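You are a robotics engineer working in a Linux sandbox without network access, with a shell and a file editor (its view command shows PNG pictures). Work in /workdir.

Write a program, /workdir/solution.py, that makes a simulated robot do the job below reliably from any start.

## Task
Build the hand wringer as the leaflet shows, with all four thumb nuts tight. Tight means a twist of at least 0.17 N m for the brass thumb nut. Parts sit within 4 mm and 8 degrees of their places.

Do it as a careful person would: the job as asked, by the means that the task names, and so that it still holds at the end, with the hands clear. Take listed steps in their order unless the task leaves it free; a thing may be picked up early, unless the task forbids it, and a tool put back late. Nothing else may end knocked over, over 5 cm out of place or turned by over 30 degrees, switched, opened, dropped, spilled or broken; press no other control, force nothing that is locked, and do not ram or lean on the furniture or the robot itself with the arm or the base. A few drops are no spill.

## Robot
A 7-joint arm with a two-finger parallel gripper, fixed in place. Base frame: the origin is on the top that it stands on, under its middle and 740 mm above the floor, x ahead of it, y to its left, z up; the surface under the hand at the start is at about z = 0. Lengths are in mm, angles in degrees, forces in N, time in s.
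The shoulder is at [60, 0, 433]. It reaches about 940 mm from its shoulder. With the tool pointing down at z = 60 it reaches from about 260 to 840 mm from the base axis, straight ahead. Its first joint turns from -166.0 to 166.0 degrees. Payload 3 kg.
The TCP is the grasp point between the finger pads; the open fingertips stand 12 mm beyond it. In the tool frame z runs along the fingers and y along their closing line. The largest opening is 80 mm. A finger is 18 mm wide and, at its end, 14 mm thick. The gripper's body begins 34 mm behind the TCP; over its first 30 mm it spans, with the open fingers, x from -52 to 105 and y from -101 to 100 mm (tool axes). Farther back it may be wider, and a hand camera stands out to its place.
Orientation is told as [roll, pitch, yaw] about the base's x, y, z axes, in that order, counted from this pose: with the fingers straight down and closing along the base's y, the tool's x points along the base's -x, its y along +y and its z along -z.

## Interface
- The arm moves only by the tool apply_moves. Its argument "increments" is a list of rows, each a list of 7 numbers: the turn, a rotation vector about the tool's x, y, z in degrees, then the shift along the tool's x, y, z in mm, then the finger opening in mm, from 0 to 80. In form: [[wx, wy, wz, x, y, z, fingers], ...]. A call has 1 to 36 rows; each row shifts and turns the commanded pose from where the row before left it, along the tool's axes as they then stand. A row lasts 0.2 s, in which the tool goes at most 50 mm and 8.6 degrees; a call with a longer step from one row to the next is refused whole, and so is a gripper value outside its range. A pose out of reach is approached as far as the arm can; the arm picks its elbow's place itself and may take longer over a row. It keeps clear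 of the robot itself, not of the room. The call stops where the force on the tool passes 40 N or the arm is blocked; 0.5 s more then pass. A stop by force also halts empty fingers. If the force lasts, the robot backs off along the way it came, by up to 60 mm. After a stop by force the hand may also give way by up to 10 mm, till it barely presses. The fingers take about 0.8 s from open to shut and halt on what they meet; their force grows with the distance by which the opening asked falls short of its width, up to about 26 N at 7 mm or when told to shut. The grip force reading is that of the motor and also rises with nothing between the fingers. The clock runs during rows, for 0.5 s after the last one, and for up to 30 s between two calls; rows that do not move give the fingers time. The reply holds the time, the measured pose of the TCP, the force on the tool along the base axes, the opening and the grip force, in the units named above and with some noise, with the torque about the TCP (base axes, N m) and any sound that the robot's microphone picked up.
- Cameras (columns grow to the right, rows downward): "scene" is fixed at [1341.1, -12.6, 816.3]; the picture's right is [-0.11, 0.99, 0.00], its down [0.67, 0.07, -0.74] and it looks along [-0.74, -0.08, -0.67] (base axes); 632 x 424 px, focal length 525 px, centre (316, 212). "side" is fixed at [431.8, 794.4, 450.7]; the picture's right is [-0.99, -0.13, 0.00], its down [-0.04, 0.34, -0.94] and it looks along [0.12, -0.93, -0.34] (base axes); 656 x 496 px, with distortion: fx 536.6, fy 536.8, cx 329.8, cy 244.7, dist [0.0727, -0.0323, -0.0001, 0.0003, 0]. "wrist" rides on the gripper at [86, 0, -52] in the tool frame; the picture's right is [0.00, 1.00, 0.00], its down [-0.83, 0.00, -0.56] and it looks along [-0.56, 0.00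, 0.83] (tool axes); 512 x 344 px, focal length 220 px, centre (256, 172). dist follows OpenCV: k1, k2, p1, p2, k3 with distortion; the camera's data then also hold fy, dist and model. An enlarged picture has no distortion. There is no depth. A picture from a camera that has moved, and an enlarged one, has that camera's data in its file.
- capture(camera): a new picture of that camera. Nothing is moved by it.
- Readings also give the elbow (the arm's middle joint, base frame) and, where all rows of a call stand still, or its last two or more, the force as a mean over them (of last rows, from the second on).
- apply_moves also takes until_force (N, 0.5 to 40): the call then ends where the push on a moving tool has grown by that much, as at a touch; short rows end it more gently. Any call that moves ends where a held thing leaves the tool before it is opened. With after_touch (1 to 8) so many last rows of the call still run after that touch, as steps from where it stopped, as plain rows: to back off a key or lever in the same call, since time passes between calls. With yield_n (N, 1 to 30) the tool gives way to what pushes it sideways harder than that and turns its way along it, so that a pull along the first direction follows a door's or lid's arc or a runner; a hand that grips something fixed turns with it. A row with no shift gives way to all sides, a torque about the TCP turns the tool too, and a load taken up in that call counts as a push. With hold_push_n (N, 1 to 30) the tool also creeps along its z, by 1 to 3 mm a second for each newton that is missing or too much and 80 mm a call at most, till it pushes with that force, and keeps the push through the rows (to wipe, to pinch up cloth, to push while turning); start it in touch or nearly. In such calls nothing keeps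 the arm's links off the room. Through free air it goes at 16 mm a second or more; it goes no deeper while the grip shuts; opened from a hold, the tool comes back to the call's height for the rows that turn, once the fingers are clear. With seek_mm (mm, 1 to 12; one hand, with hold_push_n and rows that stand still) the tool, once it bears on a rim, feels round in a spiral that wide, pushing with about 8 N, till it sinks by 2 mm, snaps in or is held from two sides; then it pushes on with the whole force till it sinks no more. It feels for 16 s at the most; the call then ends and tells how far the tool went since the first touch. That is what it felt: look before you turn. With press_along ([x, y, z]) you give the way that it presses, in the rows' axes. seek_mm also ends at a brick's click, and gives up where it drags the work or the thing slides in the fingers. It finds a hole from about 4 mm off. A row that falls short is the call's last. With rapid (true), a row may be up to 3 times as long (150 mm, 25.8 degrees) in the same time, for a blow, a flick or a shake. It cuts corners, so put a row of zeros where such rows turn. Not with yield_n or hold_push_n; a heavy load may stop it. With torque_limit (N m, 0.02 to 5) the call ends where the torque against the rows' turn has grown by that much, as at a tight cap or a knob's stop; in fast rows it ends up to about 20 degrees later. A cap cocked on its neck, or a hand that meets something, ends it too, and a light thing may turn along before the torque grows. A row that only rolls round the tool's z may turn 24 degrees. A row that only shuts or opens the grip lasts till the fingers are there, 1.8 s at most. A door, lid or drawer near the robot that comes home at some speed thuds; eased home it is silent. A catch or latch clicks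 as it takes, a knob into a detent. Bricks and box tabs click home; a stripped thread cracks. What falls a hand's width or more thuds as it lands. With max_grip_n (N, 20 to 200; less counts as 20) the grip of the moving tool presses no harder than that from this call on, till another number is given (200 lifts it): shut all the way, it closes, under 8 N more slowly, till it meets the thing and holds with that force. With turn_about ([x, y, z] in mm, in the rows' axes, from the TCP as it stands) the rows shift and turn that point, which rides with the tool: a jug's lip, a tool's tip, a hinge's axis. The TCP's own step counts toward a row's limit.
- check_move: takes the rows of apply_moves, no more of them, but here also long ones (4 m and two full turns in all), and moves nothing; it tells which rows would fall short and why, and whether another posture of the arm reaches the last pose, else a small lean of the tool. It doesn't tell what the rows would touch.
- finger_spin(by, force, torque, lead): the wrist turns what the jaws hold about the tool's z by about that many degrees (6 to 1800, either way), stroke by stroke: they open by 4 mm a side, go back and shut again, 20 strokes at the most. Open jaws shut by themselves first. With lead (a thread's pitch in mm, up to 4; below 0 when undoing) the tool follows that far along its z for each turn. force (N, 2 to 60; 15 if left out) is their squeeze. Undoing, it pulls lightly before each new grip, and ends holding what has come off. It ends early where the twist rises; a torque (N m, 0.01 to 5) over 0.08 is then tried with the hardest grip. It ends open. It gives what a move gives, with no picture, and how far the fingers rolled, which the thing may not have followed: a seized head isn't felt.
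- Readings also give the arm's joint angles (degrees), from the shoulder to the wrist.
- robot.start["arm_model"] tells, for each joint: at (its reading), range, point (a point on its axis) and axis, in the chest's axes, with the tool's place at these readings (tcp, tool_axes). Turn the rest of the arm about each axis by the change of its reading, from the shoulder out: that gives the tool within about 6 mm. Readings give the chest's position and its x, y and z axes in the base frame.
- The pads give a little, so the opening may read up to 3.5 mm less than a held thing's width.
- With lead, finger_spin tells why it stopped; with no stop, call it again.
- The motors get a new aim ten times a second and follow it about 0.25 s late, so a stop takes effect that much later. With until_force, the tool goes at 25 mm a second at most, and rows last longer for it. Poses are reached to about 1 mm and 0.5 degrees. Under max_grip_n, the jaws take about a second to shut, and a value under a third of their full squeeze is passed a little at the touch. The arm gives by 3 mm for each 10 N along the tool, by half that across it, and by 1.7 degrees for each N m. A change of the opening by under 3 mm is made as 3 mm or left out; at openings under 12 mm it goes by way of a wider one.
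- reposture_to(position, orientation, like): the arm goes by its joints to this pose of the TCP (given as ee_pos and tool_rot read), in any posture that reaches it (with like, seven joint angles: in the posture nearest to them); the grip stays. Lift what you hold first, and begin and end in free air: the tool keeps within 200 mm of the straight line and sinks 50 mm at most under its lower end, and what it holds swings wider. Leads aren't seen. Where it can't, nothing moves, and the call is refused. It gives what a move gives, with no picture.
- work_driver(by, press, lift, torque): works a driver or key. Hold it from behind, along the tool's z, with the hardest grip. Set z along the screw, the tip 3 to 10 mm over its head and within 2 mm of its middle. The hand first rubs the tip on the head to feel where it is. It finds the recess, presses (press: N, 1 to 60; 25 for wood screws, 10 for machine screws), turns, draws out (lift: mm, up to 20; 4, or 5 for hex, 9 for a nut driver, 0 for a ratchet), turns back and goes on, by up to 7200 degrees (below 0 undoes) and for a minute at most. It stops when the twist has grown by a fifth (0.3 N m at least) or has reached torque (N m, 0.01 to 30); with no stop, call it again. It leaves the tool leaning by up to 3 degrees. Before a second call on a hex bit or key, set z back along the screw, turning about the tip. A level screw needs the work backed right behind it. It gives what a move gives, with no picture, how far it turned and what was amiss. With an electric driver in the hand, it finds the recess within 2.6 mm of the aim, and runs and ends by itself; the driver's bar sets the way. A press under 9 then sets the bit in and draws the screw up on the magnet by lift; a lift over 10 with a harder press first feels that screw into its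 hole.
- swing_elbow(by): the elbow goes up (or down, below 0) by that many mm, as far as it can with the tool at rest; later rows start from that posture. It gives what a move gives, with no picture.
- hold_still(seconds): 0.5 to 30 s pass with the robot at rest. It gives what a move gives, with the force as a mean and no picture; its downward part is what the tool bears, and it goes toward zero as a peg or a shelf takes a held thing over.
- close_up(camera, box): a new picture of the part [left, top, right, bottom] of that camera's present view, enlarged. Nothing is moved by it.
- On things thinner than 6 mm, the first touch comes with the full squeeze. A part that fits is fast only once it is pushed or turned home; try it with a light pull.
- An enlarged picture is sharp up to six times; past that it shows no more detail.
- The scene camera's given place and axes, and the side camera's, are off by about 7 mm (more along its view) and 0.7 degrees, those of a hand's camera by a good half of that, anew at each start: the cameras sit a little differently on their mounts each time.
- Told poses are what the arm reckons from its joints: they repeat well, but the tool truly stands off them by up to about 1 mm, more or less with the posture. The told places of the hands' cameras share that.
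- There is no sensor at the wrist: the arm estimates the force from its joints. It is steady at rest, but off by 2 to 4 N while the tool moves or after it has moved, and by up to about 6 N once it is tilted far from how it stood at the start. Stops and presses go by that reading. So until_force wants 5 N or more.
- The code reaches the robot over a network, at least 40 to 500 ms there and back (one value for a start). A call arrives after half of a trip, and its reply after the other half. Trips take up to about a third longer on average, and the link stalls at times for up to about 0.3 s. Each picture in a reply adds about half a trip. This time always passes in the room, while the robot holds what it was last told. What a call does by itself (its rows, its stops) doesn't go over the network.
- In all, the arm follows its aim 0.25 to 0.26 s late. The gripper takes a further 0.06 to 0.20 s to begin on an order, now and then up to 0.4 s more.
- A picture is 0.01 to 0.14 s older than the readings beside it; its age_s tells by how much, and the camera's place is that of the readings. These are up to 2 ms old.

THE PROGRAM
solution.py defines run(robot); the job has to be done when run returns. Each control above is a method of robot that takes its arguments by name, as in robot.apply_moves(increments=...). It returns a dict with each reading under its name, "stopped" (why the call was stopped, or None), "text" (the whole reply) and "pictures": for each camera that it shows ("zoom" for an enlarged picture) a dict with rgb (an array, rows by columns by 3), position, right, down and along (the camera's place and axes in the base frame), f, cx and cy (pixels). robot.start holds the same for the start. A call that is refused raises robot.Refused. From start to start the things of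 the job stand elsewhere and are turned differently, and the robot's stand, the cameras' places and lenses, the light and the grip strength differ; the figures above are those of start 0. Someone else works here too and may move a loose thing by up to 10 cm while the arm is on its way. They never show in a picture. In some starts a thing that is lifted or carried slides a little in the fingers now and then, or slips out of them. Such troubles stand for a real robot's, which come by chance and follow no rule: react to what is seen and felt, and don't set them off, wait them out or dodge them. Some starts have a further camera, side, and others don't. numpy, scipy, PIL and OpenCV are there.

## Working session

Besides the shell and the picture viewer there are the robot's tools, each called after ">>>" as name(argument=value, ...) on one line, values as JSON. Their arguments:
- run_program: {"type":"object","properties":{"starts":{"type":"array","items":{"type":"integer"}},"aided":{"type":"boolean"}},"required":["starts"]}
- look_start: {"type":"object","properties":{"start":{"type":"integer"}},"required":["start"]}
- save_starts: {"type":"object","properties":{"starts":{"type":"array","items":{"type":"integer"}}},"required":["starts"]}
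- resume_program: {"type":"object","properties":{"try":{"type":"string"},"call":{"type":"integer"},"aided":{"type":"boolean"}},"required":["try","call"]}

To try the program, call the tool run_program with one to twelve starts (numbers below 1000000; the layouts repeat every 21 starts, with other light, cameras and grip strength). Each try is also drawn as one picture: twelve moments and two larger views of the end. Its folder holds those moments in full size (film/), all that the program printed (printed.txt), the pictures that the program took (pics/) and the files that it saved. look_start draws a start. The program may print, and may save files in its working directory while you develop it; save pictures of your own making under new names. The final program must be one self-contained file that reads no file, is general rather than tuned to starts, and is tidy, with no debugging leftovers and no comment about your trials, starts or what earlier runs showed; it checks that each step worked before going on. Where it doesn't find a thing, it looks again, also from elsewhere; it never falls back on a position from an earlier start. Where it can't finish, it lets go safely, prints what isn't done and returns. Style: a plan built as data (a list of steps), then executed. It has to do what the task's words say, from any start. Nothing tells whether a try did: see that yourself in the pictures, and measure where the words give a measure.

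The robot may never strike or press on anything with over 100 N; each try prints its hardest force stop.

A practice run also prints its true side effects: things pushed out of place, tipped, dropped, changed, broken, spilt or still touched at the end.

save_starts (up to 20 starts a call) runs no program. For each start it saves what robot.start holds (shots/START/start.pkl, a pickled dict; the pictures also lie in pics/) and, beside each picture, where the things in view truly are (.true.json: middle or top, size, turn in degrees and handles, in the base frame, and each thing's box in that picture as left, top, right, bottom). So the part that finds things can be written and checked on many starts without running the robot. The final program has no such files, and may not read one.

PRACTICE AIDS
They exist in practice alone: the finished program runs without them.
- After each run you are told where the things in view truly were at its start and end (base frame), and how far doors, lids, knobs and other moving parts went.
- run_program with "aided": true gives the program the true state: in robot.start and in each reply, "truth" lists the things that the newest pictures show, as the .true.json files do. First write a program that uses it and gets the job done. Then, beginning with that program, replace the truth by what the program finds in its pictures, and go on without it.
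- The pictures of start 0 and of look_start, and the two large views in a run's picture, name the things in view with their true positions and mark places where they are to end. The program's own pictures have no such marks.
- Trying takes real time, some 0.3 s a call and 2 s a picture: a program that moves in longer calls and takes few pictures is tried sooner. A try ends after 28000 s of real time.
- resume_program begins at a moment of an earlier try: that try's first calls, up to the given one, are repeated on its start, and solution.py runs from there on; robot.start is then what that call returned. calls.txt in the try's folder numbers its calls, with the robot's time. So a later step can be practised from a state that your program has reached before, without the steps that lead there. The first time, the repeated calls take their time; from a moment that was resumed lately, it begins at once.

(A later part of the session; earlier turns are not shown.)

```bash
cd /workdir; wc -l src/*.py; cat v/o2.txt | tail -40; ps aux | grep t3.py | head; cat src/10_geometry.py src/20_parts.py
```

```text
   254 src/10_geometry.py
   305 src/20_parts.py
   235 src/30_vision.py
   301 src/40_arm.py
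   318 src/50_eyes.py
   303 src/60_plan.py
   494 src/70_job.py
  2210 total
# 0 26 0
# 1 52 0
# 2 78 0
# 3 104 0
# 4 130 0
# 5 156 0
6 7 0 [ 357 -128] {nonudge 1s} RUBBER BUFFER![ 357 -128] notake 25s
# 6 182 1
7 11 2 [183 -15] {nudge thumb nut [183 -15]>[191 -33] 9s} <thumb nut f2 p-15 l1 [191 -33]>[275 -50]> <thumb nut f2 p-29 l0 [275 -50]>[255 -46]> 21s
# 7 208 1
# 8 234 1
9 11 1 [120 185] {nudge thumb nut [120 185]>[107 170] 8s} <thumb nut f1 p0 l2 [107 170]>[195 165]> <thumb nut f1 p51 l1 [195 165]>[234 108]> <thumb nut f2 p15 l1 [234 108]>[235  95]> <thumb nut f2 p51 l0 [235  95]>[255  29]> 57s
# 9 260 1
# 10 286 1
# 11 312 1
12 11 1 [248 167] {nudge thumb nut [248 167]>[237 150] 6s} <thumb nut f1 p51 l1 [237 150]>[240 -37]> <thumb nut f2 p15 l1 [240 -37]>[262 -60]> <thumb nut f2 p-29 l0 [262 -60]>[255 -76]> 18s
# 12 338 1
# 13 364 1
14 12 0 [340 166] {nudge thumb nut [340 166]>[321 164] 2s} 14s
# 14 390 1
# 15 416 1
16 11 0 [181  18] {nonudge 46s} THUMB NUT![181  18] notake 73s
# 16 442 2
17 12 0 [399  62] {nonudge 1s} THUMB NUT![399  62] notake 13s
# 17 468 3
18 6 0 [295 140] {nudge upper block [295 140]>[315  62] 2s} <upper block f0 p40 l0 [315  62]>[300 -75]> 7s
18 11 0 [158 121] {nudge thumb nut [158 121]>[235  99] 9s} 28s
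# 18 494 3
# 19 520 3
# 20 546 3
cases 546 failed 3
agent    10296  0.0  0.0   4320  2648 ?        S    09:24   0:00 grep t3.py
"""Builds the hand wringer that the leaflet shows.

Every part is a small model of boxes and rods. The models are fitted to the wrist camera's pictures to
find the parts, on the table and in the jaws, and they keep the arm's moves clear of everything.
"""
import collections
import contextlib
import functools
import itertools
from dataclasses import dataclass
from typing import NamedTuple

import cv2
import numpy as np
from scipy.optimize import least_squares
from scipy.spatial import ConvexHull
from scipy.spatial.transform import Rotation

# ---------------------------------------------------------------- poses (4 x 4, mm and degrees)

X, Y, Z = np.eye(3)
DOWN = np.diag([-1.0, 1.0, -1.0])


def unit(vector):
    return vector / np.linalg.norm(vector)


def spin(vector):
    """The rotation matrix of a rotation vector in degrees."""
    return cv2.Rodrigues(np.radians(np.asarray(vector, float)))[0]


def spin_of(matrix):
    return Rotation.from_matrix(matrix[:3, :3]).as_rotvec(degrees=True)


def pose(at=(0, 0, 0), turn=None):
    T = np.eye(4)
    T[:3, 3] = at
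    if turn is not None:
        T[:3, :3] = turn
    return T


def flat(x, y, z=0.0, yaw=0.0):
    return pose((x, y, z), spin(yaw * Z))


def twist(v):
    return pose(v[:3], spin(v[3:6]))


def inverse(T):
    return pose(-T[:3, :3].T @ T[:3, 3], T[:3, :3].T)


def carry(T, points):
    return np.asarray(points, float) @ T[:3, :3].T + T[:3, 3]


def shifted(T, by):
    return pose(T[:3, 3] + by, T[:3, :3])


def turned(T, turn, about):
    """A pose after a turn, a rotation vector, about a point."""
    return pose(about + spin(turn) @ (T[:3, 3] - about), spin(turn) @ T[:3, :3])


def yaw_of(T):
    return np.degrees(np.arctan2(T[1, 0], T[0, 0]))


def levelled(T, z):
    return flat(T[0, 3], T[1, 3], z, yaw_of(T))


def wrap(angle, period=360.0):
    return (angle + period / 2) % period - period / 2


def apart(A, B):
    """The distance and the angle between two poses."""
    return np.linalg.norm(A[:3, 3] - B[:3, 3]), np.linalg.norm(spin_of(inverse(A) @ B))


def between(A, B, share):
    return pose(A[:3, 3] + share * (B[:3, 3] - A[:3, 3]), A[:3, :3] @ spin(share * spin_of(inverse(A) @ B)))


class Shape:
    """A body made of boxes and rods, with the edges that a camera can see on it."""

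    def __init__(self, step=1.5):
        self.step = step
        self.boxes, self.rods, self.outlined = [], [], []
        self.points, self.tangents = np.zeros((0, 3)), np.zeros((0, 3))

    def _add(self, points, tangents):
        self.points = np.vstack([self.points, points])
        self.tangents = np.vstack([self.tangents, np.broadcast_to(tangents, points.shape)])

    def _along(self, a, b):
        length = np.linalg.norm(b - a)
        count = int(np.clip(length / self.step, 1, 10 + length / (4 * self.step)))
        return a + np.outer((np.arange(count) + 0.75) / (count + 0.5), b - a), (b - a) / length

    def line(self, a, b):
        self._add(*self._along(np.array(a, float), np.array(b, float)))

    def rectangle(self, x0, x1, y0, y1, z):
        corners = [(x0, y0, z), (x1, y0, z), (x1, y1, z), (x0, y1, z)]
        for k in range(4):
            self.line(corners[k - 1], corners[k])

    def circle(self, centre, radius, axis=2):
        angle = np.linspace(0, 2 * np.pi, max(16, int(2 * np.pi * radius / self.step)), endpoint=False)
        u, v = np.eye(3)[(axis + 1) % 3], np.eye(3)[(axis + 2) % 3]
        cos, sin = np.cos(angle)[:, None], np.sin(angle)[:, None]
        self._add(np.array(centre) + radius * (cos * u + sin * v), cos * v - sin * u)

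    def box(self, xs, ys, zs, top=False, uprights=False):
        self.boxes.append(np.sort([xs, ys, zs], axis=1).T.astype(float))
        if top:
            self.rectangle(*xs, *ys, zs[1])
        if uprights:
            for x in xs:
                for y in ys:
                    self.line((x, y, zs[0]), (x, y, zs[1]))

    def bar(self, xs, ys, zs, inset, drop):
        """A box whose upper and lower edges are chamfered."""
        (x0, x1), (y0, y1) = sorted(xs), sorted(ys)
        self.box(xs, ys, (zs[0] + drop, zs[1] - drop), top=True, uprights=True)
        self.box((x0 + inset, x1 - inset), (y0 + inset, y1 - inset), zs, top=True)
        self.rectangle(x0, x1, y0, y1, zs[0] + drop)
        self.rectangle(x0 + inset, x1 - inset, y0 + inset, y1 - inset, zs[0])

    def rod(self, start, axis, length, radius, outline=True):
        """A cylinder that runs from start along one of the body's axes."""
        rod = (np.array(start, float) + min(length, 0) * np.eye(3)[axis], axis, abs(length), radius)
        self.rods.append(rod)
        if outline:
            self.outlined.append(rod)

    def skin(self):
        """Points spread over the body's surfaces."""
        def spread(low, high):
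            return np.linspace(low, high, int(np.clip((high - low) / 3.5 + 2, 2, 36)))

        points = []
        for low, high in self.boxes:
            grid = np.stack(np.meshgrid(*map(spread, low, high)), -1).reshape(-1, 3)
            points.append(grid[((grid == low) | (grid == high)).any(1)])
        for start, axis, length, radius in self.rods:
            u, v, w = np.roll(np.eye(3), -axis - 1, 0)
            angle = spread(0, 2 * np.pi * radius)[:, None] / radius
            ring = radius * (np.cos(angle) * u + np.sin(angle) * v)
            points += [start + ring + h * w for h in spread(0, length)]
            points += [start + ring / 2 + h * w for h in (0, length)]
        return np.vstack(points)

    def hull(self):
        """The points at which the body stands out farthest."""
        return self.skin[ConvexHull(self.skin).vertices]

    def core(self):
        """Points inside the body."""
        points = np.random.default_rng(0).uniform(self.corners[0], self.corners[-1], (6000, 3))
        return points[self.distance(points) < -1][:400]

    def corners(self):
        """The corners of the box round the whole body."""
        return np.array(list(itertools.product(*zip(self.skin.min(0), self.skin.max(0)))))

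    @property
    def middle(self):
        """The point of the body's z axis at half its height."""
        return self.corners.mean(0) * Z

    def edges(self, eye):
        """Edge points and their directions, with the outlines of the rods as seen from eye."""
        points, tangents = [self.points], [self.tangents]
        for start, axis, length, radius in self.outlined:
            e = np.eye(3)[axis]
            u = (eye - start) * (1 - e)
            distance = max(np.linalg.norm(u), 1e-6)
            cos = min(radius / distance, 1.0)
            for side in (-1, 1):
                a = start + radius / distance * (cos * u + side * np.sqrt(1 - cos * cos) * np.cross(e, u))
                line, tangent = self._along(a, a + length * e)
                points.append(line)
                tangents.append(np.broadcast_to(tangent, line.shape))
        return np.vstack(points), np.vstack(tangents)

    def hides(self, points, eye, slack=0.25):
        """Which of the points this body covers, seen from eye; both in the body's frame."""
        way = eye - points
        way = np.where(np.abs(way) < 1e-9, 1e-9, way)
        hidden = np.zeros(len(points), bool)
        for low, high in self.boxes:
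            a, b = (low + slack - points) / way, (high - slack - points) / way
            hidden |= np.maximum(np.minimum(a, b).max(1), 0) < np.minimum(np.maximum(a, b).min(1), 1)
        for start, axis, length, radius in self.rods:
            across = np.arange(3) != axis
            p, w = (points - start)[:, across], way[:, across]
            ww, pw = (w * w).sum(1), (p * w).sum(1)
            square = pw * pw - ww * ((p * p).sum(1) - (radius - slack) ** 2)
            root = np.sqrt(np.maximum(square, 0))
            a = (start[axis] + slack - points[:, axis]) / way[:, axis]
            b = a + (length - 2 * slack) / way[:, axis]
            enter = np.maximum(np.maximum(np.minimum(a, b), (-pw - root) / ww), 0)
            hidden |= (square > 0) & (enter < np.minimum(np.minimum(np.maximum(a, b), (root - pw) / ww), 1))
        return hidden

    def solids(self):
        """Boxes and rods alike: the order of their axes, their middles, their half sizes and their radii."""
        solids = [((0, 1, 2), (low + high) / 2, (high - low) / 2, 0) for low, high in self.boxes]
        for start, axis, length, radius in self.rods:
            order = np.roll((0, 1, 2), -axis - 1)
            solids.append((order, start[order] + length / 2 * Z, length / 2 * Z, radius))
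        order, *sizes = map(np.array, zip(*solids))
        return order.T, *(size.T[..., None].astype(np.float32) for size in sizes)

    def distance(self, points):
        """The signed distance of each point from the body."""
        def join(a, b):
            return np.sqrt(np.maximum(a, 0) ** 2 + np.maximum(b, 0) ** 2) + np.minimum(np.maximum(a, b), 0)

        order, middles, halves, radii = self.solids
        u, v, w = np.abs(points.T.astype(np.float32)[order] - middles) - halves
        return join(join(u, v) - radii, w).min(0)

    def patches(self):
        """The skin in patches that reach 14 mm from their middles: the middles, and the patch of each point."""
        cells, patch = np.unique(np.round(self.skin / 16), axis=0, return_inverse=True)
        return 16 * cells, patch.ravel()

    def gap(self, other, place, most):
        """How far another body at this place in the body's frame keeps from it, up to most."""
        corners = carry(place, other.corners)
        if (corners.max(0) < self.corners[0] - most).any() or (corners.min(0) > self.corners[-1] + most).any():
            return most
        middles, patch = other.patches
        rough = self.distance(carry(place, middles))
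        near = rough - 14 < min(most, rough.min() + 14)
        return self.distance(carry(place, other.skin[near[patch]])).min(initial=most)


# ---------------------------------------------------------------- the parts, the hand and the furniture

SIDES = (-1, 1)
STUD_TOP = 150.0
ROLLER_PITCH = 72.0


def frame_shape():
    s = Shape(2.0)
    s.box((-132, 132), (-75, 75), (0, 8))
    s.box((-130, 130), (-73, 73), (8, 10))
    s.rectangle(-131.7, 131.7, -74.7, 74.7, 8.6)
    for a in SIDES:
        s.box((a * 105, a * 119), (-12.4, 12.4), (10, 20), top=True)
        s.line((a * 105, -34, 10), (a * 105, 34, 10))
        s.box((-40, 40), (a * 28.5, a * 32.5), (10, 14))
        s.box((a * 92.5, a * 96.5), (-15, 15), (10, 14))
        for b in SIDES:
            s.box((a * 105, a * 119), (b * 12.4, b * 34), (10, 122), top=True, uprights=True)
            s.box((a * 106.7, a * 117.3), (b * 14.1, b * 32.3), (121, 125.2), top=True)
            s.rod((a * 112, b * 25, 125.2), 2, 22.8, 3.0)
            s.rod((a * 112, b * 25, 147), 2, 3, 2.0, outline=False)
            s.circle((a * 112, b * 25, STUD_TOP), 2.0)
            s.rod((a * 70, b * 54, 10), 2, 38, 8.1)
            s.circle((a * 70, b * 54, 48), 8.1)
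            s.rod((a * 70, b * 54, 48), 2, 7, 3.5)
            s.rod((a * 70, b * 54, 54), 2, 3, 2.6, outline=False)
            s.circle((a * 70, b * 54, 57), 2.6)
    return s


def tray_shape():
    s = Shape(2.0)
    s.box((-90, 90), (-26, 26), (0, 3))
    for a in SIDES:
        s.box((a * 89, a * 92), (-26, 26), (1.5, 13))
        s.box((-90, 90), (a * 25, a * 28), (1.5, 13))
        for x, y, z in ((91.7, 27.7, 13.3), (89.2, 25.2, 13.6), (91.7, 27.7, 1.0)):
            s.line((a * x, -21, z), (a * x, 21, z))
            s.line((-85, a * y, z), (85, a * y, z))
    return s


def block_shape(upper):
    s = Shape(1.0)
    s.bar((-7.45, 7.45), (-12, 12), (0, 14), 0.45, 0.7)
    for a in SIDES:
        s.bar((a * 7.45, a * 11.4), (-17, 17), (3, 14) if upper else (0, 11), 0.45, 0.7)
    if upper:
        s.rod((0, 0, 14), 2, 6.5, 2.95)
        s.circle((0, 0, 22), 2.25)
    return s


def roller_shape(crank):
    s = Shape(2.0)
    s.rod((-96, 0, 0), 0, 192, 18)
    for a in SIDES:
        s.circle((a * 96, 0, 0), 18, axis=0)
        for start, end, radius in ((97, 104, 14), (104, 118.5, 12)):
            s.rod((a * start, 0, 0), 0, a * (end - start), radius)
            s.circle((a * end, 0, 0), radius, axis=0)
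    if crank:
        s.rod((119, 0, 0), 0, 21, 5)
        s.rod((142, 0, 0), 0, 4, 36)
        s.rod((148, 0, -26), 0, 28, 7, outline=False)
        for x, radius in ((140, 34), (142, 36), (146, 36)):
            s.circle((x, 0, 0), radius, axis=0)
    return s


def ring_shape(radius, height, chamfer, hole, hub=0):
    s = Shape(1.0)
    s.rod((0, 0, hub + chamfer), 2, height - hub - 2 * chamfer, radius)
    s.rod((0, 0, hub), 2, height - hub, radius - chamfer, outline=False)
    s.rod((0, 0, 0), 2, height, 6.5, outline=False)
    for r, z in ((radius, hub + chamfer), (radius, height - chamfer), (radius - chamfer, hub), (radius - chamfer, height),
                 (hole, 0), (hole, height), *[(6.5, 0)] * bool(hub)):
        s.circle((0, 0, z), r)
    return s


def plate_shape(x, y, holes, radius):
    s = Shape(1.5)
    s.box((-x, x), (-y, y), (0.3, 9.9), top=True, uprights=True)
    s.rectangle(-x, x, -y, y, 0.3)
    for a in SIDES:
        s.circle((*(a * np.array(holes)), 10), radius)
    return s


def rack_shape():
    s = Shape()
    s.box((-64, 64), (-8, 8), (0, 12))
    for a in SIDES:
        s.box((a * 64, a * 76), (-62, 62), (0, 22))
        for y in (-62, -17, 10, 55):
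            s.box((a * 64, a * 76), (y, y + 7), (22, 35))
    return s


def leaflet_shape():
    """A leaning sheet on a prop; y runs back from its lower edge."""
    s = Shape(5.0)
    corners = [(-210, 0, 2), (210, 0, 2), (210, 151, 263), (-210, 151, 263)]
    for k in range(4):
        s.line(corners[k - 1], corners[k])
    for y in range(0, 150, 10):
        s.box((-210, 210), (y + 10, y + 22), (1.74 * y, 1.74 * y + 17))
    s.box((-210, 210), (163, 165), (0, 260))
    return s


def stand_shape():
    """The robot's own foot and column."""
    s = Shape()
    s.box((-190, 149), (-130, 216), (66, 101))
    s.box((-100, 132), (-95, 95), (101, 125))
    for x, z, length, radius in ((0, 0, 12, 122), (0, 12, 54, 110), (60, 101, 140, 84), (60, 241, 260, 70)):
        s.rod((x, 0, z), 2, length, radius, outline=False)
    return s


def shoulder_shape():
    """The room in which the robot's shoulder turns."""
    s = Shape()
    s.rod((60, 0, 365), 2, 160, 125, outline=False)
    return s


@functools.cache
def hand_shape(opening, whole=True):
    """The gripper in the tool's frame: its fingers alone, or whole with the camera and the wrist."""
    s = Shape()
    for a in SIDES:
        for inner, outer, z0, z1 in ((0, 14, -6, 12), (8, 18, -10, -5), (10, 21, -14, -10), (12, 24, -18, -14),
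                                     (14, 26.5, -34, -18)):
            s.box((-9, 9), (a * (opening / 2 + inner), a * (opening / 2 + outer)), (z0, z1))
    if whole:
        for xs, half, zs in (((-19, 19), 101, (-48, -34)), ((-25, 25), 103, (-140, -48)), ((-32, 32), 35, (-100, -62)),
                             ((-53, -31), 17, (-93, -42)), ((24, 80), 8, (-106, -68)),
                             ((74, 106), 16, (-64, -43)), ((78, 118), 16, (-90, -58))):
            s.box(xs, (-half, half), zs)
        s.rod((0, 0, -100), 2, -180, 50, outline=False)
    return s


@dataclass(eq=False)
class Grip:
    """The tool's pose in a part's frame, and the same without its roll about the part's x.

    The part is taken as it lies on one of FACES, and laid down turned as lay tells, with so many quarter turns left.
    """
    tool: np.ndarray
    upright: np.ndarray
    width: float
    pitch: float
    cost: float
    face: int = 0
    lay: tuple = (0, 0, 0)
    left: int = 0


def grips(width, yaws, tips, pitches=(0, 15, -15, 30, 40, 47, 52), shifts=(0,), rolls=(0,), cost=0.0):
    """Ways to hold a part, the first of each choice being the best.

    The finger tips stand at the height tips; pitch raises the camera's side, and shift moves the
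    jaws toward that side.
    """
    found = []
    for yaw, pitch, shift, roll in itertools.product(yaws, pitches, shifts, rolls):
        height = tips + 12 * np.cos(np.radians(pitch)) + 9 * abs(np.sin(np.radians(pitch)))
        tool = flat(0, 0, 0, yaw) @ pose((-shift, 0, height), DOWN @ spin(pitch * Y))
        found.append(Grip(twist((0, 0, 0, roll, 0, 0)) @ tool, tool, width, pitch,
                          cost + abs(pitch - pitches[0]) + abs(shift - shifts[0]) + 2 * abs(roll)))
    return found


@dataclass(eq=False)
class Kind:
    """A part looks the same after a turn by period about its z and by flip about its x (0 if round); it lies at the height rest."""
    name: str
    shape: Shape
    colour: tuple = ()
    period: float = 180
    grips: tuple = ()
    flip: float = 360
    rest: float = 0.0

    @property
    def size(self):
        return np.ptp(self.shape.corners, axis=0).max()


# Colours beside the table's: the ranges of log(red / green), log(green / blue) and log(green).
GREEN = ((-3, -0.15), (0.02, 1), (-3, 0.3))
BLUE = ((-3, -0.2), (-2, -0.12), (-2, 0.5))
RED = ((0.55, 3), (-0.4, 0.4), (-3, 0.5))
BRASS = ((-0.1, 0.55), (0.42, 3), (-2, 2))
BLACK = ((-0.13, 0.13), (-0.15, 0.2), (-4, -0.55))
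WOOD = ((0.01, 0.25), (0.13, 0.42), (-0.1, 1))
PALE = ((-0.09, 0.1), (-0.1, 0.26), (0.18, 2))
GLARE = 238  # the red and the green of brass that mirrors a lamp

ALONG, ACROSS, ROUND = (0, 180), (90, -90), range(0, 360, 15)
LEANS = (0, 6, -6, 11, -11)

FRAME = Kind("frame", frame_shape(), GREEN)
RACK = Kind("rack", rack_shape())
LEAFLET = Kind("leaflet", leaflet_shape(), PALE, 360)
STAND = Kind("stand", stand_shape())
TRAY = Kind("drip tray", tray_shape(), PALE, 180, grips(56, ALONG, 4.5, (20, 30, 10, 42), (0, 10, 27, -15, -28, -45, -65)))
LOWER_BLOCK = Kind("lower block", block_shape(False), BRASS, 180,
                   grips(22.8, ACROSS, 2.5) + grips(34, ALONG, 2.5, cost=20))
UPPER_BLOCK = Kind("upper block", block_shape(True), BLACK, 180,
                   grips(22.8, ACROSS, 6.5) + grips(34, ALONG, 4.5, cost=20))
CRANK_ROLLER = Kind("crank roller", roller_shape(True), PALE, 360,
                    grips(36, (180,), -10, (25, 12, 35), (18, 3, 33), LEANS)
                    + grips(36, (0,), -10, (25, 12, 35), (-18, -3, -33), LEANS)
                    + grips(36, (0,), -7, (6, 0), (-28, -38), (11, -11, 13, -13, 15, -15), cost=50), 0, 40)
TOP_ROLLER = Kind("top roller", roller_shape(False), BLUE, 180, grips(36, ALONG, -10, (25, 12, 35), (13, 26, -8, -22), LEANS), 0, 40)
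BUFFER = Kind("rubber buffer", ring_shape(9.48, 16, 1.2, 4.46), RED, 0, grips(19, ROUND, 3.5), 180)
YOKE = Kind("yoke", plate_shape(8.85, 35.9, (0, 25), 3.7), GREEN, 180,
            grips(18, ACROSS, 2.5) + grips(18, ACROSS, 2.5, shifts=(24, -24), cost=60) + grips(72, ALONG, 2.5, cost=60), 180)
NUT = Kind("thumb nut", ring_shape(11.8, 14, 0.8, 3.45, hub=4), BRASS, 0, grips(23.5, ROUND, 3.5))
BOARD = Kind("feed board", plate_shape(94.8, 18.85, (70, 0), 4.1), WOOD, 180,
             grips(38, ALONG, 3.5, (0, 15), (0, 15, -15, 35, -35)), 180)
ROLLERS = (CRANK_ROLLER, TOP_ROLLER)
HAULS = grips(36, ALONG, -10, (0, 20, -15, 35), (0, 25, -25, 48, -48, 89, -89), (0, 7, -7, 14, -14))  # on the top roller, to draw the rack


FACES = ((0, 0, 0), (180, 0, 0), (90, 0, 0), (-90, 0, 0), (0, 90, 0), (0, -90, 0))
PAD = np.array(list(itertools.product(range(-8, 9, 2), (0,), range(-6, 12, 2))))


def lying(shape, turn):
    """The place of a shape that lies on the table over the origin, turned by this rotation vector."""
    place = pose(turn=spin(turn)) @ pose(-shape.middle)
    return shifted(place, -carry(place, shape.hull)[:, 2].min() * Z)


def laying(shape, grip):
    """The place over the origin at which a shape is let go: as low as it and the hand can come."""
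    place = lying(shape, grip.lay)
    return shifted(place, max(0, 2 - carry(place @ grip.tool, hand_shape(round(grip.width + 12)).hull)[:, 2].min()) * Z)


@functools.cache
def holds(kind):
    """Ways to hold a part on whichever face it lies, to lay it elsewhere; the best first.

    Where that brings it nearer to upright, the hand swings from one end of its pitch to the other,
    and the part falls the rest of a quarter turn.
    """
    def turns_left(turn):
        return round(1 - (abs(turn[2, 2]) if kind.flip == 180 else turn[2, 2]))

    shape, found = kind.shape, []
    for face, turn in enumerate(FACES[:3] if not kind.period else FACES):
        place = lying(shape, turn)
        for yaw in ROUND if not kind.period and face < 2 else ALONG + ACROSS:
            length, width, height = np.ptp(carry(flat(0, 0, 0, -yaw) @ place, shape.hull), axis=0)
            shifts = (0, 4, 8, -4, *(a * shift for shift in range(14, int(length / 2) - 2, 12) for a in SIDES))
            for tips in {max(2.5, height - 20), max(2.5, height - 8)} if width < 73 else ():
                for grip in grips(width, (yaw,), tips, (0, 15, -15, -29, 30, 40, 46, 51), shifts):
                    hinge, grip.tool = grip.tool[:3, 1], inverse(place) @ grip.tool
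                    touch = min((shape.distance(carry(grip.tool, PAD + a * (width / 2 - 0.6) * Y)) < 0).sum() for a in SIDES)
                    swing = (-29 if grip.pitch > 0 else 51) - grip.pitch
                    lean, tipped = 90 - abs(swing), spin(swing * hinge) @ spin(turn)
                    grip.face, grip.lay, grip.left = face, turn, turns_left(place)
                    if turns_left(tipped) < grip.left and lean < (12 if turns_left(tipped) else 24):
                        grip.lay, grip.left, grip.cost = spin_of(tipped), turns_left(tipped), grip.cost - abs(grip.pitch) + lean
                    drop = carry(laying(shape, grip), shape.hull)[:, 2].min()
                    grip.cost += 35 + 150 * grip.left + 3 * drop + max(0, 20 - touch) + width / 4
                    if touch >= 5:
                        found.append(grip)
    return sorted(found, key=lambda grip: grip.cost)


@dataclass(eq=False)
class Thing:
    """A thing at its place; seat is its place on the frame, once it is built in."""
    kind: Kind
    place: np.ndarray
    seat: np.ndarray = None

    @property
    def racked(self):
        return self.kind in ROLLERS and abs(self.place[2, 3] - self.kind.rest) < 1 and self.place[2, 2] > 0.9999


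@dataclass
class Load:
    """A thing in the jaws, its pose in the tool's frame, and where it lay."""
    thing: Thing
    in_hand: np.ndarray
    grip: Grip = None
    origin: np.ndarray = None
    setbacks: int = 0


class Setback(Exception):
    """A step went otherwise than planned."""
```

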